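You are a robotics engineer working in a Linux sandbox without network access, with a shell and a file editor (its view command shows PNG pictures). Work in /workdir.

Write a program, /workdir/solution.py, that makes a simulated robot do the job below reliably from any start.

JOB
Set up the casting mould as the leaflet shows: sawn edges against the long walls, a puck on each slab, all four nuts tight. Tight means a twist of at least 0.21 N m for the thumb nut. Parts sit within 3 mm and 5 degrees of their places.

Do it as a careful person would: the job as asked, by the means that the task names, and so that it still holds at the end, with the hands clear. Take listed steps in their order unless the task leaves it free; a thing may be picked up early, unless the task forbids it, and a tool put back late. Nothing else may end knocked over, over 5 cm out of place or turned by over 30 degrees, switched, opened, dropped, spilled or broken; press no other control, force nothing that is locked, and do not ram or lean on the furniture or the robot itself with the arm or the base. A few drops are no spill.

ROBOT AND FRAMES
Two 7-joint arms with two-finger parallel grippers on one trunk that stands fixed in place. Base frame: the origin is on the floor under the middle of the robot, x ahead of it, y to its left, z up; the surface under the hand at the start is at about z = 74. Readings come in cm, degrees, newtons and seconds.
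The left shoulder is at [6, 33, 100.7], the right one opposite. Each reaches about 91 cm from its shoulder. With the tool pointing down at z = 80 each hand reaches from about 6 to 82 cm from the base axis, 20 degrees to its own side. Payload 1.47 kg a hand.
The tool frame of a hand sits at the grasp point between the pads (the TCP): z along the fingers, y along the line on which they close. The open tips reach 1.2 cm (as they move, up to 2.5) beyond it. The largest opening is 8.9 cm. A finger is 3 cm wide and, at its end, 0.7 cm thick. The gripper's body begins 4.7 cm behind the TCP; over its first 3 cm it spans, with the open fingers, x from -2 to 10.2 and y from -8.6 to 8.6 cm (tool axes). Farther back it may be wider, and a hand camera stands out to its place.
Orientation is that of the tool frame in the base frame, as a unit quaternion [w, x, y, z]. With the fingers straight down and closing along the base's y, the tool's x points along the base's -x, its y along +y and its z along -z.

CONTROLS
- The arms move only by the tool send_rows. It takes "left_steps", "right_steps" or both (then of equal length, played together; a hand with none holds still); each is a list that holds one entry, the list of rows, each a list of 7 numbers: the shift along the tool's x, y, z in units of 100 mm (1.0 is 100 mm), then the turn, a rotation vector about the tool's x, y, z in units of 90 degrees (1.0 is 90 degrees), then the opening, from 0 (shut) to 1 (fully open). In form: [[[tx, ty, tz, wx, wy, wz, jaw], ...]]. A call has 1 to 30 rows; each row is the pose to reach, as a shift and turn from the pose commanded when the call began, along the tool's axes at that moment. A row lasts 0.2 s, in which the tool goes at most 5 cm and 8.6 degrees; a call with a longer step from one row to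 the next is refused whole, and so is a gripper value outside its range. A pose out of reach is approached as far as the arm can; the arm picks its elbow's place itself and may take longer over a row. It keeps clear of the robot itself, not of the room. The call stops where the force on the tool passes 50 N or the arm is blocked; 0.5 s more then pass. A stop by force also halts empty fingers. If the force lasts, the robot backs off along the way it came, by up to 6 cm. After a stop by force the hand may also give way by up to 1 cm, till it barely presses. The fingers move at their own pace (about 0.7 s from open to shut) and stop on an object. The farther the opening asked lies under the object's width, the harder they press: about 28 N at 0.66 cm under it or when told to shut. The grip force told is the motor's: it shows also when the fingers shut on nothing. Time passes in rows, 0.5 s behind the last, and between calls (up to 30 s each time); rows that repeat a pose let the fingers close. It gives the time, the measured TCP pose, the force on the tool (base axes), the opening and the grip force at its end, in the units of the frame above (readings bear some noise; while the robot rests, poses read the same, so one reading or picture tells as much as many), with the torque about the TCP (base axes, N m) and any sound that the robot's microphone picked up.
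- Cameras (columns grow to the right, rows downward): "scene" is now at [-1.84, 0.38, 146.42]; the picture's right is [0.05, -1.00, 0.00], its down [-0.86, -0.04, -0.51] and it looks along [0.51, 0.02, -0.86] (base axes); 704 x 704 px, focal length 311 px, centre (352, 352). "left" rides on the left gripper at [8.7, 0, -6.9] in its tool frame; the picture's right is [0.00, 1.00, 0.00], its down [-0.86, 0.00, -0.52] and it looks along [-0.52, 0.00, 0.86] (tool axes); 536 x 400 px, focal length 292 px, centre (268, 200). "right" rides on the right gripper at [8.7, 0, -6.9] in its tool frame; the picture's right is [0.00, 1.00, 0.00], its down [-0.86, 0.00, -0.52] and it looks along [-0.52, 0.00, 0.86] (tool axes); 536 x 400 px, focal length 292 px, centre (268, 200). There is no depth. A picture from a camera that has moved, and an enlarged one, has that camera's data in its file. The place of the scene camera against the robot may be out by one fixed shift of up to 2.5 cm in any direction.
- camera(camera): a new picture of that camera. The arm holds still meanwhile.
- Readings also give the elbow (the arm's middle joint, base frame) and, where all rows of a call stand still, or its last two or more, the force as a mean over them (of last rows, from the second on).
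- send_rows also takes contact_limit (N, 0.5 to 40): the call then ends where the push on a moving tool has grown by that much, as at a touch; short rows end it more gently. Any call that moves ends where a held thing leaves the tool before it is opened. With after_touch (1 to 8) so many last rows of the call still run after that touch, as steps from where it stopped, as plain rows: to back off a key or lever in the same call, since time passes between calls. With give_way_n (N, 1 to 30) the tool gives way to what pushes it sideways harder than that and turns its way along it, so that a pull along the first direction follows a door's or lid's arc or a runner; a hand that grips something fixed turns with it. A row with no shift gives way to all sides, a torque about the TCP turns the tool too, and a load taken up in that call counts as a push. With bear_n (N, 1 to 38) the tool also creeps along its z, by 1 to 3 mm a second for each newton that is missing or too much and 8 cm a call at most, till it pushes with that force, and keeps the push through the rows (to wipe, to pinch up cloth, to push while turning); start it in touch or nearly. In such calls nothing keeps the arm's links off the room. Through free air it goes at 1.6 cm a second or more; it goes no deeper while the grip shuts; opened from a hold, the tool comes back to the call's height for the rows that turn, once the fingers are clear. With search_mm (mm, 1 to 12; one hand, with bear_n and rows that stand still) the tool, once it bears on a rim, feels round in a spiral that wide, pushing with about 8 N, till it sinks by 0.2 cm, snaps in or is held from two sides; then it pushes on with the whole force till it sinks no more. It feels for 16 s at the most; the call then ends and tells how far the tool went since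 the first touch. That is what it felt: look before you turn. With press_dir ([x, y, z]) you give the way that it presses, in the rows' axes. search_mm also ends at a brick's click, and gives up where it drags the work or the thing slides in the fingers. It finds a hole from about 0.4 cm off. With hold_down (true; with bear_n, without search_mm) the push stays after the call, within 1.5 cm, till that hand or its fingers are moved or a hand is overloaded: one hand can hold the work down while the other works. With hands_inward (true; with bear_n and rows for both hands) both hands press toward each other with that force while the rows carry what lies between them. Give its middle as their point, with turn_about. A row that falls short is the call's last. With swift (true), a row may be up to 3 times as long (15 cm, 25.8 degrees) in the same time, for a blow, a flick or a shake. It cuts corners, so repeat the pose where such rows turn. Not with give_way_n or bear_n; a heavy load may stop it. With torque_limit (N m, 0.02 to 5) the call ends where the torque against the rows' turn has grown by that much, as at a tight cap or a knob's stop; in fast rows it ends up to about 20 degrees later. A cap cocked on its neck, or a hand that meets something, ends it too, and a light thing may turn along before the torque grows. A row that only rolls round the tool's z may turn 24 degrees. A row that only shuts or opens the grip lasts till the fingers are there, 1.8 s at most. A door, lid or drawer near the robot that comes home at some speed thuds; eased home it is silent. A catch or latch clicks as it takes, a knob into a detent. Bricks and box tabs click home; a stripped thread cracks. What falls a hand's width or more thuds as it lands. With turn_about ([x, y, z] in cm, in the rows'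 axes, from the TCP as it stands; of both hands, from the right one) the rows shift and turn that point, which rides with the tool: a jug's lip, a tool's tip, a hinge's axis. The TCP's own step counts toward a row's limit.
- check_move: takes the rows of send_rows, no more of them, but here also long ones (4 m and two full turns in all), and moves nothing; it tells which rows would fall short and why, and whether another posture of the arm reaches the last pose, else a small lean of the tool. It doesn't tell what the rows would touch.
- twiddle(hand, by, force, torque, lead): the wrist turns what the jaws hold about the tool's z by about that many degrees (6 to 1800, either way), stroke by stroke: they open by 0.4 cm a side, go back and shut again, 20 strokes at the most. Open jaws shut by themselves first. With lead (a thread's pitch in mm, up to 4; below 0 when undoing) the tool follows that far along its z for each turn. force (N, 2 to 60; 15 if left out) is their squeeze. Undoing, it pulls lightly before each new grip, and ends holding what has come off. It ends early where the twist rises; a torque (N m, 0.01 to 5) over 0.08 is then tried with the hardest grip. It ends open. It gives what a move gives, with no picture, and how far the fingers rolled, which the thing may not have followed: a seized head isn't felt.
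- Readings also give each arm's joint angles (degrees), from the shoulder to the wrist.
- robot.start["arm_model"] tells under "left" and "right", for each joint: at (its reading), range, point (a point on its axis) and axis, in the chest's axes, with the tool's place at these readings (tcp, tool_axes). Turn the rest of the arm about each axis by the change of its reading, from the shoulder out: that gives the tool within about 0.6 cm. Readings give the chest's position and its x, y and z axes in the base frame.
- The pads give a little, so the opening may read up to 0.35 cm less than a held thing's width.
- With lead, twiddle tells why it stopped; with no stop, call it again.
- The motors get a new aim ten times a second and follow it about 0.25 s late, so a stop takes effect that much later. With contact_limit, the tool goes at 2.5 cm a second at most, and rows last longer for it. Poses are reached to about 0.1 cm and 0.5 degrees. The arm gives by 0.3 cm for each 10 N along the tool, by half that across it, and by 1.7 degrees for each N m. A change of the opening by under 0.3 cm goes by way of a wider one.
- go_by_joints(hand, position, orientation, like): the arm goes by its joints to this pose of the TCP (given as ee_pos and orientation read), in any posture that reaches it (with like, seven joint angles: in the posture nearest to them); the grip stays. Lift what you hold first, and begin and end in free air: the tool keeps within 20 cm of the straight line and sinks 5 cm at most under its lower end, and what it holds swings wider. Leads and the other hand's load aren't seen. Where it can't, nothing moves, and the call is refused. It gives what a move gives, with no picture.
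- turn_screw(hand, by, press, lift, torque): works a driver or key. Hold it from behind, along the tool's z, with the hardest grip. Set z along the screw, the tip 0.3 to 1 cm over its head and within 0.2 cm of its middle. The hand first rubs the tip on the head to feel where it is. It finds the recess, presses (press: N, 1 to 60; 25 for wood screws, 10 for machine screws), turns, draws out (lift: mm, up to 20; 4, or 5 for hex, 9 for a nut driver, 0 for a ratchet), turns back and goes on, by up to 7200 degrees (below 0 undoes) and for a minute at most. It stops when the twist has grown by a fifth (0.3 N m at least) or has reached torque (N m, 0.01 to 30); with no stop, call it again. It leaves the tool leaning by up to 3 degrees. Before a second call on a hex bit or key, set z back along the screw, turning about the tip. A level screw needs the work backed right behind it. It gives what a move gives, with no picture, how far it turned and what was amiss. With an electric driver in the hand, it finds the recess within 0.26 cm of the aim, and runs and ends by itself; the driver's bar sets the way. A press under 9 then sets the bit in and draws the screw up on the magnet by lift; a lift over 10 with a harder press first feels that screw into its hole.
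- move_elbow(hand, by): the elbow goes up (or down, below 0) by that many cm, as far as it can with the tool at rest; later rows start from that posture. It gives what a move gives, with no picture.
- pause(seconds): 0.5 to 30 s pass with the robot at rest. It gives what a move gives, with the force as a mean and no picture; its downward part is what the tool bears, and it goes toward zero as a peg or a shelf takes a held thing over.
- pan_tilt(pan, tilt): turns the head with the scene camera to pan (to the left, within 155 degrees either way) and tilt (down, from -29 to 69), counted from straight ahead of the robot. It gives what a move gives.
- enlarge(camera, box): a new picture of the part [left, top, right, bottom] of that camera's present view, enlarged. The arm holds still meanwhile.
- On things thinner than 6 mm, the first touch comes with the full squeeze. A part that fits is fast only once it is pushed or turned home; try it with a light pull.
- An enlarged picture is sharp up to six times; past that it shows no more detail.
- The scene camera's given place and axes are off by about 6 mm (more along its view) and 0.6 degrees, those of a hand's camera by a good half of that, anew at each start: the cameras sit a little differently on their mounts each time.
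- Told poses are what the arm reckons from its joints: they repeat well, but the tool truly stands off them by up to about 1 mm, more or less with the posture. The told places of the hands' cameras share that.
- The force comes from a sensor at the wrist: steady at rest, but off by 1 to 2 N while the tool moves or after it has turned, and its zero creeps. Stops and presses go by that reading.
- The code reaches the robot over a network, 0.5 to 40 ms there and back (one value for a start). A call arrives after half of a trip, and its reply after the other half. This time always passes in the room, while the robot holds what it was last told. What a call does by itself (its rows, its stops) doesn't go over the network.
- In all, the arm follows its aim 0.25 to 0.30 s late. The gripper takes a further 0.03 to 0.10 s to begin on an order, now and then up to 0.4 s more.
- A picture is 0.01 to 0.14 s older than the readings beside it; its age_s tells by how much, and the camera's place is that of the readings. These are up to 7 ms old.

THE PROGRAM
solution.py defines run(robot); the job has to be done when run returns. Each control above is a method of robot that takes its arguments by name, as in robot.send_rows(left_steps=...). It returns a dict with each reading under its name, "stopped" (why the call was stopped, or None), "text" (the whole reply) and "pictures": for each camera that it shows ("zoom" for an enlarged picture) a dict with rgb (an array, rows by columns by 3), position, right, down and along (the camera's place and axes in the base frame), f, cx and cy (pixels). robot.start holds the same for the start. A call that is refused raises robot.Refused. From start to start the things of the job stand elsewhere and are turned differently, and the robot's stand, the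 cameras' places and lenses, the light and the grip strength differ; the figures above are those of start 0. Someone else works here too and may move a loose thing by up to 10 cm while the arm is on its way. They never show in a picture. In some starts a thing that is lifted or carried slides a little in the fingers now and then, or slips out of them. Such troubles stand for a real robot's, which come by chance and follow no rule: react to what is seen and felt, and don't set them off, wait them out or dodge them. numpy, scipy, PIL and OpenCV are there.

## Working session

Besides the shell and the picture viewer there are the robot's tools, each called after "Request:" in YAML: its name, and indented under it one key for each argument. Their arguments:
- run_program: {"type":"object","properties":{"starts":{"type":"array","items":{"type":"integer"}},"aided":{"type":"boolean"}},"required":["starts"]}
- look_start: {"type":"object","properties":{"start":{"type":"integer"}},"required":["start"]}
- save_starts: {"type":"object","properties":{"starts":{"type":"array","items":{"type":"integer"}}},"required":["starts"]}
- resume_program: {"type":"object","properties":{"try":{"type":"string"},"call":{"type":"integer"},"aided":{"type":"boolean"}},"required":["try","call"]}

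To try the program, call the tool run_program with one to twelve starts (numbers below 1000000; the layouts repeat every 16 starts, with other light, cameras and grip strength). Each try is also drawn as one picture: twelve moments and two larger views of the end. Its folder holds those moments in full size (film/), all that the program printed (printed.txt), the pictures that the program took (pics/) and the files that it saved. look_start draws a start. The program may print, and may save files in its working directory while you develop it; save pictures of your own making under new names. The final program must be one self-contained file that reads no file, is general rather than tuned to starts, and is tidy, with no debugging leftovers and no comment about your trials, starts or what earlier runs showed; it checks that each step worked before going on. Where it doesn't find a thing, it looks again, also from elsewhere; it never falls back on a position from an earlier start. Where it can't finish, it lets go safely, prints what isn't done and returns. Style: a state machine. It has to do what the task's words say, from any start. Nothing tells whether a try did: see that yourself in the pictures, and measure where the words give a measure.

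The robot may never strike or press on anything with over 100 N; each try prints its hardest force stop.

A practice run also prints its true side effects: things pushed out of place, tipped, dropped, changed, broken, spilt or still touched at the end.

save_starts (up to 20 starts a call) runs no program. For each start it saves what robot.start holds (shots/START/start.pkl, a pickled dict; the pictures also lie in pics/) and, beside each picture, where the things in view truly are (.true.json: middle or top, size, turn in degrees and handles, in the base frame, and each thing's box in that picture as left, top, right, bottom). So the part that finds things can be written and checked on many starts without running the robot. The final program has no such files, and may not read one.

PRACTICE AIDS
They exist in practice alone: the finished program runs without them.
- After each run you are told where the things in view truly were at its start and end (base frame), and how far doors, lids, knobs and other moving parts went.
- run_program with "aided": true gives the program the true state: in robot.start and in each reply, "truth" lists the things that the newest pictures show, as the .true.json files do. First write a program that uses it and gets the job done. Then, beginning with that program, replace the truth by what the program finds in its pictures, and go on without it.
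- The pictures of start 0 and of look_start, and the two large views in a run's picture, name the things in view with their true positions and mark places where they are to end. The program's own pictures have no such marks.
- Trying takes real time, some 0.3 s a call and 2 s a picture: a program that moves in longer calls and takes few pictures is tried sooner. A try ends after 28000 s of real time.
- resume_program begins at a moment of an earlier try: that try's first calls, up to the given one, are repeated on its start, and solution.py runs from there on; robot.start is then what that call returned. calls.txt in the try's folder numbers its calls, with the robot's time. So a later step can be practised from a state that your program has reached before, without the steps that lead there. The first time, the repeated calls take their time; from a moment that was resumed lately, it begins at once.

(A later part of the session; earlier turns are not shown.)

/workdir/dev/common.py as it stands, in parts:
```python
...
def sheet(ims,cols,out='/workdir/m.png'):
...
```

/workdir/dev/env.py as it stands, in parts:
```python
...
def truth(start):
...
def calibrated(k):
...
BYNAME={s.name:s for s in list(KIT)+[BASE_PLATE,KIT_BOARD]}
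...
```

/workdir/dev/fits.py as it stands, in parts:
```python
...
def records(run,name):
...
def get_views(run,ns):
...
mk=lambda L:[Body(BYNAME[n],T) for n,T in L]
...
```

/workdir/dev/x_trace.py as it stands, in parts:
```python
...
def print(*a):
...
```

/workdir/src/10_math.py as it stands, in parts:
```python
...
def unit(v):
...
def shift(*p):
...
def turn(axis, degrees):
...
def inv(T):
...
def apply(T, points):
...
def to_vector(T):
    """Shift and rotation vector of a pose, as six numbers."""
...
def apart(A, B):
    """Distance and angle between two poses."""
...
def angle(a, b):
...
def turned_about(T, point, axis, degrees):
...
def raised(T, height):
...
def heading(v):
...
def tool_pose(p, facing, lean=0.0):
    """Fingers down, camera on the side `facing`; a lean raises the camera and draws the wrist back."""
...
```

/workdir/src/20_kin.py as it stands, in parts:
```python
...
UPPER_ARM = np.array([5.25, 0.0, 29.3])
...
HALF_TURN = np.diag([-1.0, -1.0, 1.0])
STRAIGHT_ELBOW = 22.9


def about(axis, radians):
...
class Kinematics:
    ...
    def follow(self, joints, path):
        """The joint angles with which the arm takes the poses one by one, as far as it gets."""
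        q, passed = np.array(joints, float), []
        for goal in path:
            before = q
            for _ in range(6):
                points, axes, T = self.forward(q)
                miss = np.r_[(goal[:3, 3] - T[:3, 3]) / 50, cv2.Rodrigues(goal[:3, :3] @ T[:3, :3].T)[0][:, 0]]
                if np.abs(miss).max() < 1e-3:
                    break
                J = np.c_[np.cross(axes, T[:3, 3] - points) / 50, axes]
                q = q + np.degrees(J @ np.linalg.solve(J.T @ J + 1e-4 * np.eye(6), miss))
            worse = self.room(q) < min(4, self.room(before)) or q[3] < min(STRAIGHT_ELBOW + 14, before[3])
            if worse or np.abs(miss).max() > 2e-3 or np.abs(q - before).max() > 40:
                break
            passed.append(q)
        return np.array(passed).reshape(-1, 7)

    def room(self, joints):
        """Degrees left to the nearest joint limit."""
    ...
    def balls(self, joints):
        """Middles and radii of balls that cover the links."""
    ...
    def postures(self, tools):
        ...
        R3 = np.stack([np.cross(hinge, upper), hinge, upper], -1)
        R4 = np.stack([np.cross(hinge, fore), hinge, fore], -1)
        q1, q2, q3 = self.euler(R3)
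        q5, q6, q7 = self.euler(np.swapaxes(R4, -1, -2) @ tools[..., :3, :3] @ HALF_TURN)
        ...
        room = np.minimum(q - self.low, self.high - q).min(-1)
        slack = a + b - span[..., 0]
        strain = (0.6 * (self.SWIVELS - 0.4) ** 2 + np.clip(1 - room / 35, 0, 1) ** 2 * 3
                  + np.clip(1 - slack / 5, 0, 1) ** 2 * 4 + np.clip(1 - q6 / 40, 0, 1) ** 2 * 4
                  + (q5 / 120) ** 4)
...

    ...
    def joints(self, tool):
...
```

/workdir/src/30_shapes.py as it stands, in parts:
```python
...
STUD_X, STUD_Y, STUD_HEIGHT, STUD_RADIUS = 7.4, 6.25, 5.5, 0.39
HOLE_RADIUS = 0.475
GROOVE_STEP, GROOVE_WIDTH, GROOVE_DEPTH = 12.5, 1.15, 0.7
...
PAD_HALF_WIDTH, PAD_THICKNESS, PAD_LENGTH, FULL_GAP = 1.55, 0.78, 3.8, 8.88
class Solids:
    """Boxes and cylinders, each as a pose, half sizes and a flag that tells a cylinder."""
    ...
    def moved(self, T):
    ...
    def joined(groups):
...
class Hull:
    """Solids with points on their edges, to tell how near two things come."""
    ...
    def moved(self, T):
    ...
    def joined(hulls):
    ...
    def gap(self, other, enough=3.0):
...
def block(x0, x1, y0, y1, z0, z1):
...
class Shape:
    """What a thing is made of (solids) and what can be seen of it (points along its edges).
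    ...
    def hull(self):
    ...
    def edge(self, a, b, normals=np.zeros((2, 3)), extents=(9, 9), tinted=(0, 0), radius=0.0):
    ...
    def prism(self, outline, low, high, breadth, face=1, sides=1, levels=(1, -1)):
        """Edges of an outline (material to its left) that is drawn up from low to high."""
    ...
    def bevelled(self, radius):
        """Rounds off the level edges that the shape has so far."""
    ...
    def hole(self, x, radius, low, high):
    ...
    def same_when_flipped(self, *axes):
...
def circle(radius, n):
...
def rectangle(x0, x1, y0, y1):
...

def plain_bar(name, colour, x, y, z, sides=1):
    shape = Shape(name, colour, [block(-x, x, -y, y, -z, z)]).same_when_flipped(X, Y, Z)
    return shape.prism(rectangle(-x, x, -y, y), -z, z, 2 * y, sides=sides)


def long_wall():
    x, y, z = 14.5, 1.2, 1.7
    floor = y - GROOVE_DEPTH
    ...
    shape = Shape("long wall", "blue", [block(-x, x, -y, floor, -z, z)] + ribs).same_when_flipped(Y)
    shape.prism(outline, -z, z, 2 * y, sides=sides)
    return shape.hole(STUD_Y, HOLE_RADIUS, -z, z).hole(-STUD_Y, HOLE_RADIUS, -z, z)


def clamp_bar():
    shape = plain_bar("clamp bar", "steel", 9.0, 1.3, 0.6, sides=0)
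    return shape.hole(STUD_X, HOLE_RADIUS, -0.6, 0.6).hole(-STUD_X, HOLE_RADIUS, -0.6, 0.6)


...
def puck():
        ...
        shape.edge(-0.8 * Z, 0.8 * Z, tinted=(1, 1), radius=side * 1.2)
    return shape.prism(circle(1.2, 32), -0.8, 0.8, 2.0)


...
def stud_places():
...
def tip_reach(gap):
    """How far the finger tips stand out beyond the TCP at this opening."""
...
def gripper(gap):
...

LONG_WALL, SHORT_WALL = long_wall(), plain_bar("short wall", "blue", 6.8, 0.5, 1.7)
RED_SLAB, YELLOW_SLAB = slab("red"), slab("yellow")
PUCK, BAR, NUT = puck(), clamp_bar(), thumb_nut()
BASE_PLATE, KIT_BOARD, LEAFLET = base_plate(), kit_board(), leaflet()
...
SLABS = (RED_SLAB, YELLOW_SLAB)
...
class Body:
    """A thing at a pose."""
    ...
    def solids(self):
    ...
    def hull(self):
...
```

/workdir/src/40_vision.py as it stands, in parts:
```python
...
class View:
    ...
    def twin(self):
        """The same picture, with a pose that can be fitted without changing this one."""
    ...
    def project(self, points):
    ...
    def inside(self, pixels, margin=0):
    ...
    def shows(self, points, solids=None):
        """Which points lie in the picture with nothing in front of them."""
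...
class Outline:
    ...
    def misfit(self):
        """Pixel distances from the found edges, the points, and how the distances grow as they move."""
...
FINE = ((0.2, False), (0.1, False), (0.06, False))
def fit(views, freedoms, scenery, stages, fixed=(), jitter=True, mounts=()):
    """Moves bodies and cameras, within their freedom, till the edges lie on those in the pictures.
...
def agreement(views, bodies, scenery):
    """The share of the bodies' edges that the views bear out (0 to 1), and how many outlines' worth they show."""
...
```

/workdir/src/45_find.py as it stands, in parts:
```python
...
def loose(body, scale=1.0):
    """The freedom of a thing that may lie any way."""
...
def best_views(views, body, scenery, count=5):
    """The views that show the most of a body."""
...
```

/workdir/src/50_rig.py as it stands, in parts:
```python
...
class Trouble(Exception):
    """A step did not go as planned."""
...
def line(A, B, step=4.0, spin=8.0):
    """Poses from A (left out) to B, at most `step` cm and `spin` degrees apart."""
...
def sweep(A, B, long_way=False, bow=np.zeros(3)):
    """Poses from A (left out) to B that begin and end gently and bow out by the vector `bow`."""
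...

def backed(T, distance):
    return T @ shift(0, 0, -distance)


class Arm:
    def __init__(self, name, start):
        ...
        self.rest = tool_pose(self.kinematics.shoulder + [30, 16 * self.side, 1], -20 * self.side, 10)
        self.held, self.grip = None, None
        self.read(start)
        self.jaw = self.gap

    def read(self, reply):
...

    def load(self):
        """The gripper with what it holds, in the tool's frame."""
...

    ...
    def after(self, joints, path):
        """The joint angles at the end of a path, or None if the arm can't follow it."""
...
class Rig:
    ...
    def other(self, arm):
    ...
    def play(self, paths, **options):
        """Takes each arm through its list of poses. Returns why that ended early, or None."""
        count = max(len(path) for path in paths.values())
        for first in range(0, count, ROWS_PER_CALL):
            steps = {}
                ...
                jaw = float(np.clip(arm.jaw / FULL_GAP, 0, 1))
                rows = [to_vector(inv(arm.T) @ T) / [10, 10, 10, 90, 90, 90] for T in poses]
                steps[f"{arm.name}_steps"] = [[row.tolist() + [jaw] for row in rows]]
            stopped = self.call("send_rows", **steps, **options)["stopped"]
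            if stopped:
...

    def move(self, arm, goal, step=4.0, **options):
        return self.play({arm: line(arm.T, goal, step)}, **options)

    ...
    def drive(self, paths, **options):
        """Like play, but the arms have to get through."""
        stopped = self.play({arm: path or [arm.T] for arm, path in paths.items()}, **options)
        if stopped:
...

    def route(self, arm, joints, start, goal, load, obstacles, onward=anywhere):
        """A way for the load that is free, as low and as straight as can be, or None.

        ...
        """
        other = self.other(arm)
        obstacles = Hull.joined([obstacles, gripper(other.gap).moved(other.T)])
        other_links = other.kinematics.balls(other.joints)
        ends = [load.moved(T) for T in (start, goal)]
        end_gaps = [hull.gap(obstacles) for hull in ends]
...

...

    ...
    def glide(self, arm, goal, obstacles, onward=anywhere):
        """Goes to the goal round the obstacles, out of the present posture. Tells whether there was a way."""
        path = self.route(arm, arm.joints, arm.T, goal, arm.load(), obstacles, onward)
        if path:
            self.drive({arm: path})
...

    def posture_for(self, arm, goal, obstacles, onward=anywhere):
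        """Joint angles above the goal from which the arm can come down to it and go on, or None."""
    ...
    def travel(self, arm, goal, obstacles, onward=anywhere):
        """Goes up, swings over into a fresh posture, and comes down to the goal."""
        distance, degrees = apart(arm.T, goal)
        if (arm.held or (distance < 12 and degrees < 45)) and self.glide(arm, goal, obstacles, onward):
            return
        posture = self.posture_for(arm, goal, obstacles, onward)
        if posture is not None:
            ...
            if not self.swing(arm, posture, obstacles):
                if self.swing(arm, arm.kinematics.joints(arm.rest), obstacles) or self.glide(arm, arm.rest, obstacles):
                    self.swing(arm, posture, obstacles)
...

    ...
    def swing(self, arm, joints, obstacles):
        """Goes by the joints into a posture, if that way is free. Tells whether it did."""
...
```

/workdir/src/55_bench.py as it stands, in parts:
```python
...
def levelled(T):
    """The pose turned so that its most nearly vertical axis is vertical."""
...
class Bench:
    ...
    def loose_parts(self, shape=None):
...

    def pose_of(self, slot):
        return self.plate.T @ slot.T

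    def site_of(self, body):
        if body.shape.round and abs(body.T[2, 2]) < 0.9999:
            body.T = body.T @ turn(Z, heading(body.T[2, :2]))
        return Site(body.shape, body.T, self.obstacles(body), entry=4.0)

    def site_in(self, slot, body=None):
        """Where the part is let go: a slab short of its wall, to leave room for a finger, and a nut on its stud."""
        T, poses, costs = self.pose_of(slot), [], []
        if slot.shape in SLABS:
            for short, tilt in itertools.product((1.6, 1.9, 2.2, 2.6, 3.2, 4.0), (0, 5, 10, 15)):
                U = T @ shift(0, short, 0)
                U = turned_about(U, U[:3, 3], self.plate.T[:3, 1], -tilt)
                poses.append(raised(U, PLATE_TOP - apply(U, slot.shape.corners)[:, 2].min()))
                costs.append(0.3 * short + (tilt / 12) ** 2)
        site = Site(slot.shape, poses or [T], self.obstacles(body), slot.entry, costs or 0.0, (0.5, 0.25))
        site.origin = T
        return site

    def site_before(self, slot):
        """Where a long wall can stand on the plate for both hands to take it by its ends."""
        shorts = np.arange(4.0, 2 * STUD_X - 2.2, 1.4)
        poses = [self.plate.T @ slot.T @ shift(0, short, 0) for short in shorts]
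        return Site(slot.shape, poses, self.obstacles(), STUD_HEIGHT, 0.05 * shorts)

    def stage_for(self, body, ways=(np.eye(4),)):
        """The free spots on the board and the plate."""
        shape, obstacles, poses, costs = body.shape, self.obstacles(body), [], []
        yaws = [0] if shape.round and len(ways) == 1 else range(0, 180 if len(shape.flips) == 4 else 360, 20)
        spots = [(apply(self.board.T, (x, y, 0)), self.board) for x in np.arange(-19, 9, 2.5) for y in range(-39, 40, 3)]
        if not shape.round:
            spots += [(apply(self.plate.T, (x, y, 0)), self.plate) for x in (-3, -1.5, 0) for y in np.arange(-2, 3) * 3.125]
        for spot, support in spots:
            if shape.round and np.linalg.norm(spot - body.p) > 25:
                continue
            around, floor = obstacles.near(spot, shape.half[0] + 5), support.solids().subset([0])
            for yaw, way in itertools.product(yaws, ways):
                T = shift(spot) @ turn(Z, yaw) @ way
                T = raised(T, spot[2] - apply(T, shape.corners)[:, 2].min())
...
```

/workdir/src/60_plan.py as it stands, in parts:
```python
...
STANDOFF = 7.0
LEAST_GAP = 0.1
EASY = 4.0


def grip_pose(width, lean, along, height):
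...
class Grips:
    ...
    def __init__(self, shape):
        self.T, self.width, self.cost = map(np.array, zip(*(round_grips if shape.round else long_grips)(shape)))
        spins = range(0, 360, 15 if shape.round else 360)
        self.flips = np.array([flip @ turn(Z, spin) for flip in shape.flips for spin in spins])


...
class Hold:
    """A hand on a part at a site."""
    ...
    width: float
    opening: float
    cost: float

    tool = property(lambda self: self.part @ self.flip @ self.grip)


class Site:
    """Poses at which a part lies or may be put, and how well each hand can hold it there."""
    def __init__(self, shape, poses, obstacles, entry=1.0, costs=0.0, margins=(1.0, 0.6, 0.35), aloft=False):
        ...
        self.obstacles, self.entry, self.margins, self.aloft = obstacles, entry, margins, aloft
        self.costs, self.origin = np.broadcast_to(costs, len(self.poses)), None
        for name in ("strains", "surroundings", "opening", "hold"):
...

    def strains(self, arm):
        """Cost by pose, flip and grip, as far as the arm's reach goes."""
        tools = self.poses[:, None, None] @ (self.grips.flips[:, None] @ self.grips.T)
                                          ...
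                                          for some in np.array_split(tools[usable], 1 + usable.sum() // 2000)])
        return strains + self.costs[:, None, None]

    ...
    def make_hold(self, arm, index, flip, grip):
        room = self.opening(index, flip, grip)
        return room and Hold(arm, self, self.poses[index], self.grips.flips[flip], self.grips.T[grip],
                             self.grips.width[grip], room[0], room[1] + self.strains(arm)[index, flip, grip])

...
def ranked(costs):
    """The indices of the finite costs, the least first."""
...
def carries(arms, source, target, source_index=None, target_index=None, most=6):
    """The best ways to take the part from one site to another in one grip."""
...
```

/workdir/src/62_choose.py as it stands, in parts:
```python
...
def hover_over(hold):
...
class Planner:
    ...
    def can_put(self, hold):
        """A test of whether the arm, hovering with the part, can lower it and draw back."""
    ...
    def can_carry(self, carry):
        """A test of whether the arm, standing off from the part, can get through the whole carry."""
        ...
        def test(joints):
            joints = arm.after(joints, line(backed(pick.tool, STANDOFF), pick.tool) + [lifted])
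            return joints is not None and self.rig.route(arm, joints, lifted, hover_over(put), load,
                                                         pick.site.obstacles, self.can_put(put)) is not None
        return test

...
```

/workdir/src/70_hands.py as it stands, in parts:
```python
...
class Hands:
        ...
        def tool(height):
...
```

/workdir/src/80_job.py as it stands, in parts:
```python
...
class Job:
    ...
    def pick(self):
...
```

```bash
cd /workdir/dev && export OMP_NUM_THREADS=1 OPENBLAS_NUM_THREADS=1 PYTHONUNBUFFERED=1 && cat > t24.py <<'E'
exec(open('env.py').read())
from multiprocessing import Pool
R=pickle.load(open('found.pkl','rb'));BV=[(x,y,z,b) for x in (6.8,6.72) for y in (.5,.44,.38) for z in (1.7,1.64) for b in (0,.1)]
SH=[plain_bar('short wall','blue',x,y,z).bevelled(b) for x,y,z,b in BV]
def one(k):
    V,*_=calibrated(k);V=V[1:4]+V[5:];B=[Body(BYNAME[n],T) for n,T in R[k]];out=[]
    for b in B[2:]:
        if b.shape is not SHORT_WALL: continue
        T=[x for x in truth(k) if x['shape'] is b.shape];x=min(T,key=lambda x:np.linalg.norm(b.p-x['centre']))
        W=best_views(V,b,B);T0=b.T;r=[]
        for sh in SH:
            b.shape=sh;b.T=T0;tw=[v.twin() for v in W]
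            O=fit(tw,[loose(b,.3)],B,FINE);m=np.concatenate([(o.misfit()[0]/o.scale)[o.found] for o in O])
            r.append([b.p[2]-x['centre'][2],agreement(tw,[b],B)[0],np.mean(np.abs(m))*10,np.mean(m)*10])
        b.T=T0;out.append(r)
    return out
if __name__=='__main__':
    A=sum(Pool(2).map(one,(17,18,20,21,22,24,26,27,28,31)),[])
    print(np.c_[BV,np.mean(A,0)])
E
python3 t24.py
python3 - <<'E'
__name__='x';exec(open('fits.py').read())
v=get_views('010_start13',[28])[0];a=cv2.resize((255*(v.raw[150:330,208:328]/255)**.7).astype(np.uint8),None,fx=4,fy=4,interpolation=cv2.INTER_CUBIC)
V=get_views('010_start13',range(1,18));b=Body(SHORT_WALL,shift(52.5,-26,77.1));ims=[a]
for v in V:
    if v.camera.name=='scene' and v.inside(v.project(b.p)):
        c=v.project(b.p+[-4,0,0]).astype(int);ims.append(cv2.resize((255*(v.raw[max(0,c[1]-60):c[1]+60,c[0]-60:c[0]+60]/255)**.6).astype(np.uint8),None,fx=6,fy=6,interpolation=cv2.INTER_CUBIC))
sheet(ims,len(ims))
E
```

```text
[[ 6.8    0.5    1.7    0.    -0.16   0.843  0.433  0.232]
 [ 6.8    0.5    1.7    0.1   -0.117  0.87   0.406  0.163]
 [ 6.8    0.5    1.64   0.    -0.118  0.859  0.425  0.221]
 [ 6.8    0.5    1.64   0.1   -0.075  0.867  0.42   0.138]
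 [ 6.8    0.44   1.7    0.    -0.105  0.84   0.41  -0.012]
 [ 6.8    0.44   1.7    0.1   -0.077  0.819  0.382 -0.085]
 [ 6.8    0.44   1.64   0.    -0.079  0.843  0.42  -0.047]
 [ 6.8    0.44   1.64   0.1   -0.056  0.798  0.415 -0.141]
 [ 6.8    0.38   1.7    0.    -0.051  0.732  0.428 -0.202]
 [ 6.8    0.38   1.7    0.1   -0.058  0.683  0.484 -0.285]
 [ 6.8    0.38   1.64   0.    -0.054  0.71   0.486 -0.272]
 [ 6.8    0.38   1.64   0.1   -0.051  0.656  0.512 -0.308]
 [ 6.72   0.5    1.7    0.    -0.091  0.82   0.454  0.23 ]
 [ 6.72   0.5    1.7    0.1   -0.044  0.842  0.431  0.162]
 [ 6.72   0.5    1.64   0.    -0.051  0.831  0.461  0.218]
 [ 6.72   0.5    1.64   0.1   -0.008  0.84   0.45   0.103]
 [ 6.72   0.44   1.7    0.    -0.053  0.823  0.428 -0.026]
 [ 6.72   0.44   1.7    0.1   -0.015  0.802  0.409 -0.098]
 [ 6.72   0.44   1.64   0.    -0.022  0.823  0.439 -0.055]
 [ 6.72   0.44   1.64   0.1   -0.01   0.773  0.446 -0.174]
 [ 6.72   0.38   1.7    0.    -0.003  0.705  0.461 -0.25 ]
 [ 6.72   0.38   1.7    0.1   -0.009  0.667  0.506 -0.319]
 [ 6.72   0.38   1.64   0.     0.     0.692  0.491 -0.302]
 [ 6.72   0.38   1.64   0.1   -0.007  0.633  0.545 -0.347]]
```

View /workdir/m.png

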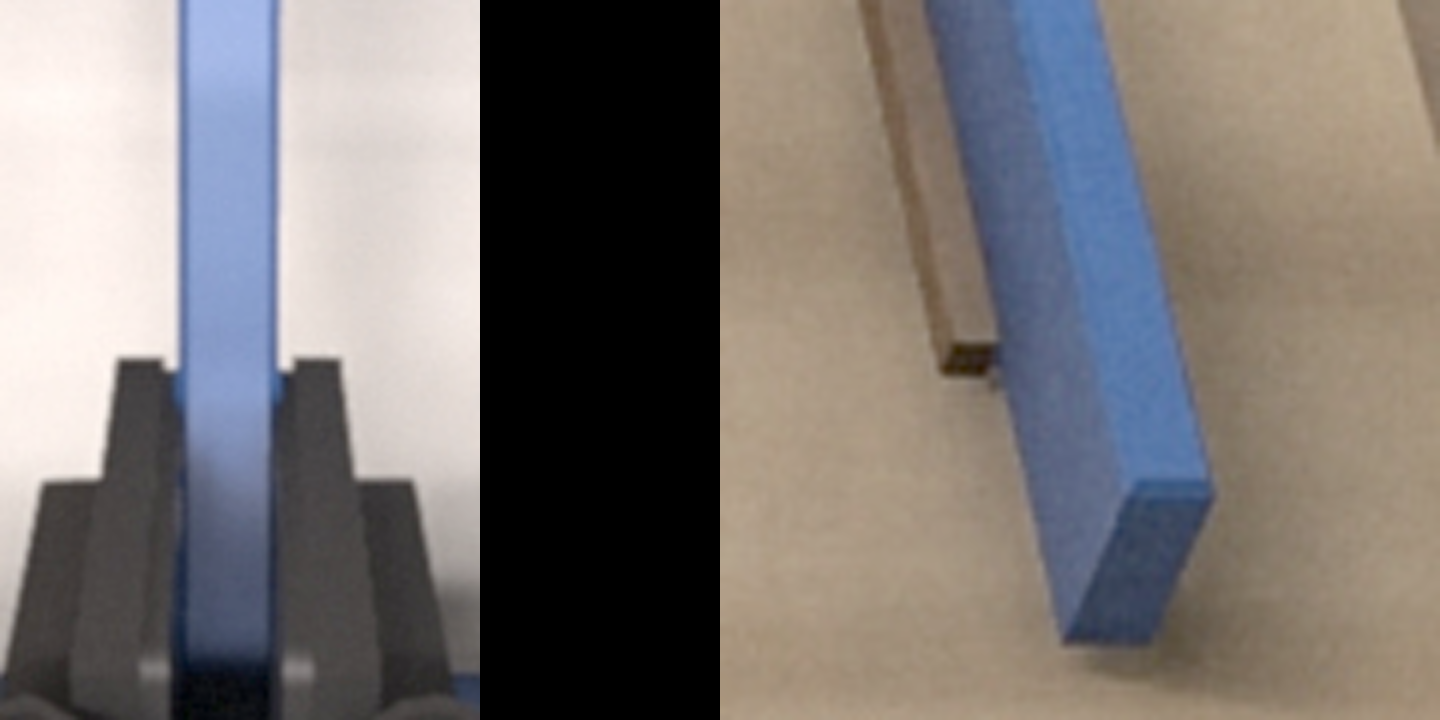

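```bash
cd /workdir/dev && export OMP_NUM_THREADS=1 OPENBLAS_NUM_THREADS=1 PYTHONUNBUFFERED=1 && python3 - <<'E'
p='/workdir/src/30_shapes.py';s=open(p).read()
s=s.replace('''def long_wall():''','''def short_wall(inset=0.1, lead_in=0.2, end_inset=0.1):
    x, y, z = 6.8, 0.5, 1.7
    shape = Shape("short wall", "blue", [block(-x, x, -y, y, -z, z)]).same_when_flipped(X, Y, Z)
    body, face = (np.c_[rectangle(-a, a, -b, b), np.zeros(4)] for a, b in ((x, y), (x - end_inset, y - inset)))
    for k, up in itertools.product(range(4), (Z, -Z)):
        side = np.cross(unit(body[k] - body[k - 1]), Z)
        slope = unit(lead_in * side + inset * up)
        shape.edge(face[k - 1] + z * up, face[k] + z * up, (up, slope), (2 * y, 2 * z), (1, 1))
        shape.edge(body[k - 1] + (z - lead_in) * up, body[k] + (z - lead_in) * up, (slope, side), (0, 0), (1, 1))
    return shape.prism(body[:, :2], lead_in - z, z - lead_in, 2 * y, levels=())


def long_wall():''')
open(p,'w').write(s)
s=open('t24.py').read()
s=s.replace("BV=[(x,y,z,b) for x in (6.8,6.72) for y in (.5,.44,.38) for z in (1.7,1.64) for b in (0,.1)]","BV=[(a,c,e) for a,e in ((.07,.07),(.1,.1),(.1,.15),(.13,.13),(.16,.16)) for c in (.1,.15,.22,.3)]").replace("[plain_bar('short wall','blue',x,y,z).bevelled(b) for x,y,z,b in BV]","[short_wall(*b) for b in BV]")
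open('t24.py','w').write(s)
E
python3 t24.py
```

```text
[[ 0.07   0.1    0.07  -0.106  0.86   0.429  0.155]
 [ 0.07   0.15   0.07  -0.105  0.871  0.398  0.116]
 [ 0.07   0.22   0.07  -0.086  0.873  0.397  0.123]
 [ 0.07   0.3    0.07  -0.09   0.873  0.389  0.098]
 [ 0.1    0.1    0.1   -0.059  0.859  0.382  0.114]
 [ 0.1    0.15   0.1   -0.062  0.865  0.364  0.063]
 [ 0.1    0.22   0.1   -0.066  0.856  0.354  0.037]
 [ 0.1    0.3    0.1   -0.049  0.862  0.362  0.031]
 [ 0.1    0.1    0.15  -0.043  0.858  0.388  0.115]
 [ 0.1    0.15   0.15  -0.051  0.864  0.368  0.065]
 [ 0.1    0.22   0.15  -0.05   0.858  0.36   0.037]
 [ 0.1    0.3    0.15  -0.04   0.858  0.366  0.02 ]
 [ 0.13   0.1    0.13  -0.056  0.85   0.427 -0.011]
 [ 0.13   0.15   0.13  -0.043  0.863  0.397 -0.028]
 [ 0.13   0.22   0.13  -0.046  0.852  0.401 -0.094]
 [ 0.13   0.3    0.13  -0.042  0.842  0.408 -0.111]
 [ 0.16   0.1    0.16  -0.052  0.825  0.501 -0.088]
 [ 0.16   0.15   0.16  -0.045  0.831  0.497 -0.139]
 [ 0.16   0.22   0.16  -0.055  0.814  0.519 -0.201]
 [ 0.16   0.3    0.16  -0.068  0.798  0.499 -0.185]]
```

```bash
cd /workdir/dev && export OMP_NUM_THREADS=1 OPENBLAS_NUM_THREADS=1 PYTHONUNBUFFERED=1 && cat > ed.py <<'E'
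def sub(name,*pairs):
    import glob
    p,=glob.glob(f'/workdir/src/{name}*.py') if name[0].isdigit() else [f'/workdir/dev/{name}'];s=open(p).read()
    for a,b in zip(pairs[::2],pairs[1::2]):
        assert s.count(a)==1,(name,s.count(a),a[:70]);s=s.replace(a,b)
    open(p,'w').write(s)
E
python3 - <<'E'
from ed import sub
sub('30','''def short_wall(inset=0.1, lead_in=0.2, end_inset=0.1):''','''def short_wall(inset=0.1, lead_in=0.22):''','x - end_inset','x - inset',
'''def plain_bar(name, colour, x, y, z, sides=1):
    shape = Shape(name, colour, [block(-x, x, -y, y, -z, z)]).same_when_flipped(X, Y, Z)
    return shape.prism(rectangle(-x, x, -y, y), -z, z, 2 * y, sides=sides)


''','',
'''    shape = plain_bar("clamp bar", "steel", 9.0, 1.3, 0.6, sides=0)
    return shape.hole(STUD_X, HOLE_RADIUS, -0.6, 0.6).hole(-STUD_X, HOLE_RADIUS, -0.6, 0.6)''',
'''    x, y, z = 9.0, 1.3, 0.6
    shape = Shape("clamp bar", "steel", [block(-x, x, -y, y, -z, z)]).same_when_flipped(X, Y, Z)
    shape.prism(rectangle(-x, x, -y, y), -z, z, 2 * y, sides=0).bevelled(0.04)
    return shape.hole(STUD_X, HOLE_RADIUS, -z, z).hole(-STUD_X, HOLE_RADIUS, -z, z)''',
'shape.prism(outline, -z, z, 2 * y, sides=sides)\n    return shape.hole(STUD_Y','shape.prism(outline, -z, z, 2 * y, sides=sides).bevelled(0.03)\n    return shape.hole(STUD_Y',
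'shape.prism(circle(1.2, 32), -0.8, 0.8, 2.0)','shape.prism(circle(1.2, 32), -0.8, 0.8, 2.0).bevelled(0.12)',
'plain_bar("short wall", "blue", 6.8, 0.5, 1.7)','short_wall()')
sub('20','STRAIGHT_ELBOW = 22.9\n','STRAIGHT_ELBOW = 22.9\nNECK, NECK_CLEARANCE = np.array([-3.0, 0.0]), 16.0\n',
'''            if worse or np.abs(miss).max() > 2e-3''','''            worse |= np.linalg.norm(points[3, :2] - NECK) < NECK_CLEARANCE - 1
            if worse or np.abs(miss).max() > 2e-3''',
'''        slack = a + b - span[..., 0]
''','''        slack = a + b - span[..., 0]
        settled &= np.linalg.norm((self.shoulder + R3 @ UPPER_ARM)[..., :2] - NECK, axis=-1) > NECK_CLEARANCE
''')
E
cat > t25.py <<'E'
__name__='x';exec(open('fits.py').read())
ims=[]
for run,ns in (('010_start13',(20,24,25,28)),('010_start0',(20,24,26)),('012_start0',(3,))):
  for n in ns:
    rr=[r for r in records(run,'fits') if n in r['views']][0];B=mk(rr['bodies'])+mk(rr['scenery']);b=[x for x in B if x.shape is BASE_PLATE][0];v=get_views(run,[n])[0]
    for x,y in stud_places():
        p=apply(b.T,(x,y,5.5))
        if not v.shows(p[None]+.1*Z,Solids.joined([c.solids() for c in B if c is not b]))[0]: continue
        size=200;c=v.project(p);s=size/2/(1.*v.f/np.linalg.norm(v.T[:3,3]-p))
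        M=np.array([[s,0,size/2-s*c[0]],[0,s,size/2-s*c[1]]]);im=cv2.warpAffine(v.raw,M,(size,size),flags=cv2.INTER_CUBIC)
        for q in v.project(p+np.c_[circle(.39,16)*.98,np.zeros(16)]): cv2.circle(im,tuple(((q*s+M[:,2])*8).astype(int)),9,(255,0,0),-1,cv2.LINE_AA,3)
        ims.append(im)
sheet(ims[:18],6)
E
python3 t25.py
```

```text
(no output)
```

View /workdir/m.png

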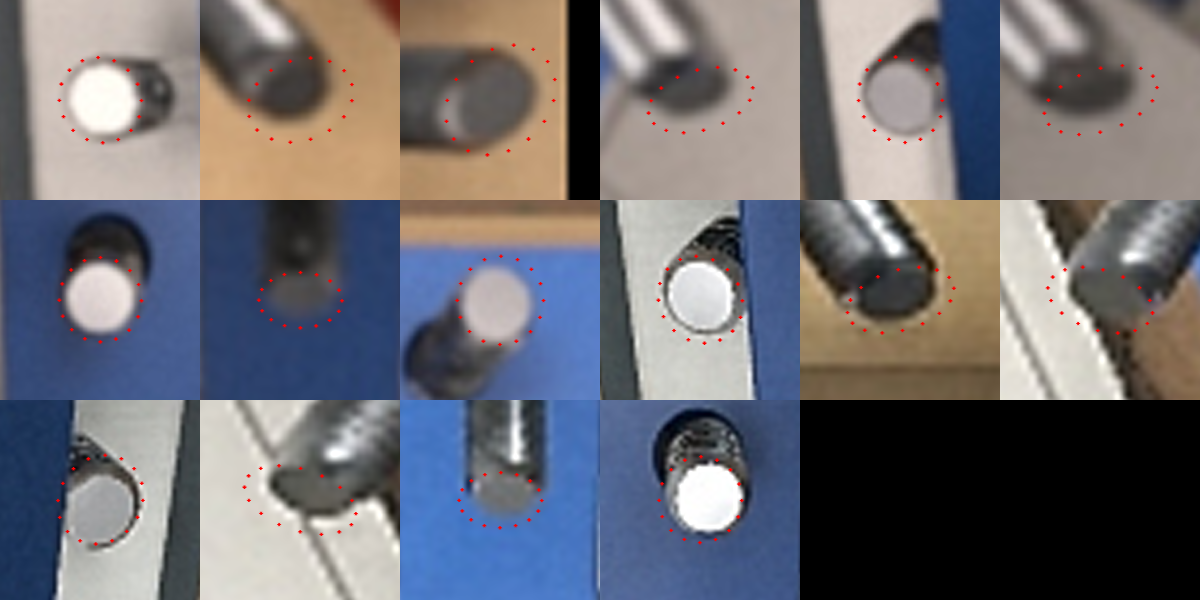

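```bash
cd /workdir/dev && export OMP_NUM_THREADS=1 OPENBLAS_NUM_THREADS=1 PYTHONUNBUFFERED=1 && python3 - <<'E'
from ed import sub
sub('30','''radius=side * STUD_RADIUS)
''','''radius=side * STUD_RADIUS)
        shape.prism(circle(STUD_RADIUS - 0.08, 12) + [a, b], 0, STUD_HEIGHT, 1.0, sides=-1, levels=(1,))
''')
E
cat > st.py <<'E'
_nm=__name__;__name__='x';exec(open('/workdir/dev/fits.py').read());__name__=_nm
class FakeRobot: start=pickle.load(open('/workdir/shots/0/start.pkl','rb'))
def job_at(run,call=None,state=None):
    d=[d for d in records(run,'states') if (call is None or d['call']==call) and state in (None,d['state'])][0]
    FakeRobot.start.update(d['start']);j=Job(FakeRobot);b=j.bench
    b.plate,b.board,b.leaflet=[Body(s,T) for s,T in zip((BASE_PLATE,KIT_BOARD,LEAFLET),d['fixed'])]
    b.parts=[Body(BYNAME[n],T) for n,T,_ in d['parts']];g=lambda i:None if i is None else b.parts[i]
    for s,(i,dn) in zip(b.slots,d['slots']): s.body,s.done=g(i),dn
    j.slot=None if d['slot'] is None else b.slots[d['slot']];j.body=g(d['body'])
    for a in j.rig.arms: a.T=a.rest;a.joints=a.kinematics.joints(a.rest)
    return j
def desc(c):
    f=lambda h:f"{'A' if h.site.aloft else ''}{heading(h.tool[:3,0]):.0f}/{angle(h.tool[:3,2],-Z):.0f}"
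    return f"{c.arm.name[0]}:{f(c.pick)}>{f(c.put)} s{c.pick.grip[0,3]:.0f} ${c.cost:.1f}"
E
sed -i 's/^exec(open(.\/workdir\/dev\/env.py.).read())/_k=__name__;__name__="__main__";exec(open("\/workdir\/dev\/env.py").read());__name__=_k/' fits.py
cat > t26.py <<'E'
exec(open('st.py').read())
j=job_at('010_start0',100,'choose');b=j.bench;slot=b.slots[2];target=b.site_in(slot)
for body in b.loose_parts(SHORT_WALL)[:2]:
  for c in carries(j.rig.arms,b.site_of(body),target)[:2]:
    t=time.time();arm=c.arm;r=j.rig.posture_for(c.arm, backed(c.pick.tool, STANDOFF), c.pick.site.obstacles, j.planner.can_carry(c));print(body.p,desc(c),r,time.time()-t)
    load=Hull.joined([gripper(c.pick.width), SHORT_WALL.hull.moved(inv(c.pick.grip))]);A=raised(c.pick.tool,8);B=raised(hover_over(c.put),2)
    q=arm.kinematics.joints(A);P=sweep(A,B);F=arm.kinematics.follow(q,P);print(q,len(P),len(F),F[-1:],[round(load.moved(T).gap(c.pick.site.obstacles),1) for T in [raised(c.pick.tool,h) for h in (1.5,2,3,4,6)]+[hover_over(c.put)]])
E
python3 t26.py
```

```text
[ 59.01  -49.799  76.623] r:-112/8>-180/0 s0 $0.2 [-64.494  25.345  49.652 103.459 -13.507  58.465 100.823] 0.08493328094482422
[-59.38   28.657  44.288 106.488 -15.362  51.561 102.283] 16 7 [[-36.102  15.573  46.889 122.156 -14.118  43.727 160.1  ]] [np.float64(1.4), np.float64(1.9), np.float64(2.9), 3.0, 3.0, np.float64(0.7)]
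[ 59.01  -49.799  76.623] r:69/23>-180/15 s-0 $0.3 [-69.715  26.544  47.267 102.66    4.104  59.034 -96.011] 0.03467226028442383
[-63.532  29.553  42.966 106.534   3.917  50.92  -95.31 ] 17 17 [[  11.943   57.621   52.704   62.737  -30.694   86.099 -123.729]] [np.float64(1.4), np.float64(1.9), np.float64(2.9), 3.0, 3.0, np.float64(0.7)]
[ 53.523 -38.824  77.1  ] r:0/0>-180/0 s0 $0.2 [-78.579  19.235  76.57  119.442 -22.214  57.945   9.245] 0.09482812881469727
[-70.293  21.05   66.854 122.317 -24.847  51.811  10.859] 25 16 [[-12.374  23.719  45.978 111.357 -21.071  53.574 161.488]] [np.float64(0.7), np.float64(1.2), np.float64(2.2), 3.0, 3.0, np.float64(0.7)]
[ 53.523 -38.824  77.1  ] r:0/0>0/0 s1 $0.3 [-72.271  19.912  70.754 116.714 -22.163  58.47    9.169] 0.030898094177246094
[-65.07   21.973  62.174 119.579 -24.674  52.435  10.716] 13 13 [[  8.537  47.547  50.181  80.804 -37.39   69.01   62.627]] [np.float64(0.7), np.float64(1.2), np.float64(2.2), 3.0, 3.0, np.float64(0.7)]
```

```bash
cd /workdir/dev && python3 - <<'E'
from ed import sub
sub('50',
'''def backed(T, distance):''','''def arc(T, point, degrees, step, rise=0.0):
    """Poses from T (left out) round the vertical through a point, which begin and end gently."""
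    speeds = np.r_[0.4, np.ones(max(0, int(np.ceil(abs(degrees) / step - 0.8)))), 0.4]
    return [turned_about(raised(T, s * rise), point, Z, s * degrees) for s in np.cumsum(speeds) / speeds.sum()]


def settled(path):
    """The path, with time at its end for the arm to come to rest."""
    return list(path) + [path[-1]] * 2


def backed(T, distance):''',
'''        self.held, self.grip = None, None
''','''        self.rest_joints = self.kinematics.joints(self.rest)
        self.held = self.grip = self.width = None
''',
'''    def load(self):''','''    def has_lost_hold(self):
        return self.gap < self.width - 0.5

    def load(self):''',
'''        count = max(len(path) for path in paths.values())
''','''        count, starts = max(len(path) for path in paths.values()), {arm: arm.T for arm in paths}
''',
'''                rows = [to_vector(inv(arm.T) @ T) / [10, 10, 10, 90, 90, 90] for T in poses]
                steps[f"{arm.name}_steps"] = [[row.tolist() + [jaw] for row in rows]]
''','''                rows = [to_vector(inv(starts[arm]) @ T) / [10, 10, 10, 90, 90, 90] for T in poses]
                steps[f"{arm.name}_steps"], starts[arm] = [[row.tolist() + [jaw] for row in rows]], poses[-1]
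''',
'''        return self.play({arm: line(arm.T, goal, step)}, **options)''','''        return self.play({arm: settled(line(arm.T, goal, step))}, **options)''',
'''{arm: path or [arm.T] for''','''{arm: settled(path or [arm.T]) for''',
'''    def route(self, arm, joints, start, goal, load, obstacles, onward=anywhere):''','''    def route(self, arm, joints, start, goal, load, obstacles, onward, other_joints):''',
'''        other = self.other(arm)
        obstacles = Hull.joined([obstacles, gripper(other.gap).moved(other.T)])
        other_links = other.kinematics.balls(other.joints)
''','''        other_links = self.other(arm).kinematics.balls(other_joints)
''',
'''        path = self.route(arm, arm.joints, arm.T, goal, arm.load(), obstacles, onward)
''','''        other = self.other(arm)
        obstacles = Hull.joined([obstacles, gripper(other.gap).moved(other.T)])
        path = self.route(arm, arm.joints, arm.T, goal, arm.load(), obstacles, onward, other.joints)
''',
'self.swing(arm, arm.kinematics.joints(arm.rest), obstacles)','self.swing(arm, arm.rest_joints, obstacles)',
'''        distance, degrees = apart(arm.T, goal)
        if (arm.held or''','''        distance, degrees = apart(arm.T, goal)
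        if distance < 0.2 and degrees < 1:
            return
        if (arm.held or''')

sub('55',
'''    def pose_of(self, slot):
        return self.plate.T @ slot.T
''','''    def pose_of(self, slot):
        return self.plate.T @ slot.T

    def aim_for(self, slot):
        """The slot's pose, going by the walls that guide the part, since these have some play."""
        T = self.pose_of(slot)
        if slot.shape is SHORT_WALL:
            far, near = (apply(s.body.T @ inv(s.T), (s.T[0, 3], *slot.T[1:3, 3])) for s in self.slots[:2])
            return shift((far + near) / 2) @ turn(Z, heading(far - near))
        if slot.shape in SLABS:
            walls = [s for s in self.slots if s.shape is SHORT_WALL and abs(s.T[1, 3] - slot.T[1, 3]) < GROOVE_STEP]
            middle = np.mean([apply(s.body.T, (slot.T[0, 3], 0, 0)) for s in walls], 0)
            return T @ shift(apply(inv(T), middle)[0], 0, 0)
        return T

    def misplacement(self, slot, body):
        """The shift (in the slot's axes) and the turn by which a part is off a slot."""
        poses = [inv(self.pose_of(slot)) @ body.T @ flip for flip in body.shape.flips]
        return poses[0][:3, 3], min(angle(T[:3, 2], Z) if body.shape.round else apart(T, np.eye(4))[1] for T in poses)

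    def is_home(self, slot, body):
        offset, degrees = self.misplacement(slot, body)
        return np.hypot(*offset[:2]) < 0.3 and abs(offset[2]) < 0.3 and degrees < (10 if body.shape.round else 4)

    def has_entered(self, slot, body):
        """Whether a part is in its slot, or needs only to be pushed or screwed home."""
        (x, y, z), degrees = self.misplacement(slot, body)
        if slot.shape in SLABS:
            return abs(x) < 0.6 and -0.4 < y < 5 and abs(z) < 0.35 and degrees < 8
        if slot.shape is NUT:
            return np.hypot(x, y) < 0.3 and -0.4 < z < slot.entry and degrees < 12
        return self.is_home(slot, body)

    def enter(self, slot, body):
        """Notes that a part is in a slot."""
        body.T = min((body.T @ flip for flip in body.shape.flips), key=lambda T: apart(T, self.pose_of(slot))[1])
        slot.body, slot.done = body, slot.shape is not NUT and self.is_home(slot, body)
        height = body.p[2] if slot.shape is NUT else self.pose_of(slot)[2, 3]
        body.T = levelled(raised(body.T, height - body.p[2]))

    def adopt(self):
        """Enters the loose parts that lie in empty slots."""
        for slot in self.slots:
            for body in self.loose_parts(slot.shape):
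                if not slot.body and self.has_entered(slot, body):
                    self.enter(slot, body)
''',
'''        site.origin = T
        return site
''','''        site.origin, site.spins = T, 5 if slot.shape is NUT else 1
        return site
''')

sub('60',
'''        spins = range(0, 360, 15 if shape.round else 360)''','''        spins = range(0, 360, SPIN_STEP if shape.round else 360)''',
'EASY = 4.0\n','EASY = 4.0\nSPIN_STEP = 15\n',
'''    opening: float
    cost: float

    tool''','''    opening: float
    cost: float
    grip_number: int

    tool''',
'''self.costs, self.origin = np.broadcast_to(costs, len(self.poses)), None''','''self.costs, self.origin, self.spins = np.broadcast_to(costs, len(self.poses)), None, 1''',
'''        """Cost by pose, flip and grip, as far as the arm's reach goes."""''','''        """Cost by pose, flip and grip, as far as the arm's reach goes; it may have to turn the part on from there."""''',
'''        return strains + self.costs[:, None, None]''','''        return np.max([np.roll(strains, k, 1) for k in range(self.spins)], 0) + self.costs[:, None, None]''',
'''        room = self.opening(index, flip, grip)
        return room and Hold(arm, self, self.poses[index], self.grips.flips[flip], self.grips.T[grip],
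                             self.grips.width[grip], room[0], room[1] + self.strains(arm)[index, flip, grip])''',
'''        rooms = [self.opening(index, (flip - k) % len(self.grips.flips), grip) for k in range(self.spins)]
        if not all(rooms):
            return None
        opening, cost = min(rooms)
        return Hold(arm, self, self.poses[index], self.grips.flips[flip], self.grips.T[grip], self.grips.width[grip],
                    opening, cost + self.strains(arm)[index, flip, grip], grip)''')

sub('62',
'''            return joints is not None and self.rig.route(arm, joints, lifted, hover_over(put), load,
                                                         pick.site.obstacles, self.can_put(put)) is not None
''','''            return joints is not None and self.rig.route(arm, joints, lifted, hover_over(put), load, pick.site.obstacles,
                                                         self.can_put(put), self.rig.other(arm).rest_joints) is not None
''')
open('/workdir/src/62_choose.py','a').write('''
    def end_holds(self):
        """For each arm, the pose (from the plate's axes at a long wall's middle) at which its shut fingers meet an end."""
        holds = {}
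        for arm in self.rig.arms:
            T = tool_pose((0, 0, 0), 0, 33) @ turn(X, -33 * arm.side)
            tip = apply(T, (0, arm.side * PAD_THICKNESS, tip_reach(0)))
            holds[arm] = shift((0, arm.side * LONG_WALL.half[0], 0.3) - tip) @ T
        return holds

    def strokes(self, slot):
        """A hold on the nut of a slot from which a hand can turn it clockwise, by how much, and a test for a posture."""
        obstacles, options = self.bench.obstacles(slot.body), []
        site = Site(NUT, self.bench.pose_of(slot), obstacles, slot.entry, margins=(0.6,))
        reach = {arm: site.strains(arm)[0] + site.grips.cost for arm in self.rig.arms}
        for arm, steps in itertools.product(self.rig.arms, (12, 9, 7, 5, 4, 3)):
            costs = np.max([np.roll(reach[arm], k, 0) for k in range(steps + 1)], 0)
            free = ((flip, grip) for flip, grip in ranked(costs)
                    if all(site.opening(0, (flip - k) % len(costs), grip) for k in range(steps + 1)))
            options += [(costs[flip, grip] + 8 / steps, site.make_hold(arm, 0, flip, grip), steps * SPIN_STEP)
                        for flip, grip in itertools.islice(free, 3)]
        for _, hold, degrees in sorted(options, key=lambda option: option[0]):
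            start = backed(hold.tool, STANDOFF)
            path = line(start, hold.tool) + arc(hold.tool, hold.part[:3, 3], -degrees - 5, 8)

            def onward(joints):
                return hold.arm.after(joints, path) is not None
            if self.rig.posture_for(hold.arm, start, obstacles, onward) is not None:
                return hold, degrees, onward
        raise Trouble(f"no hand can turn the {slot.name}")
''')
E
```

```text
(no output)
```

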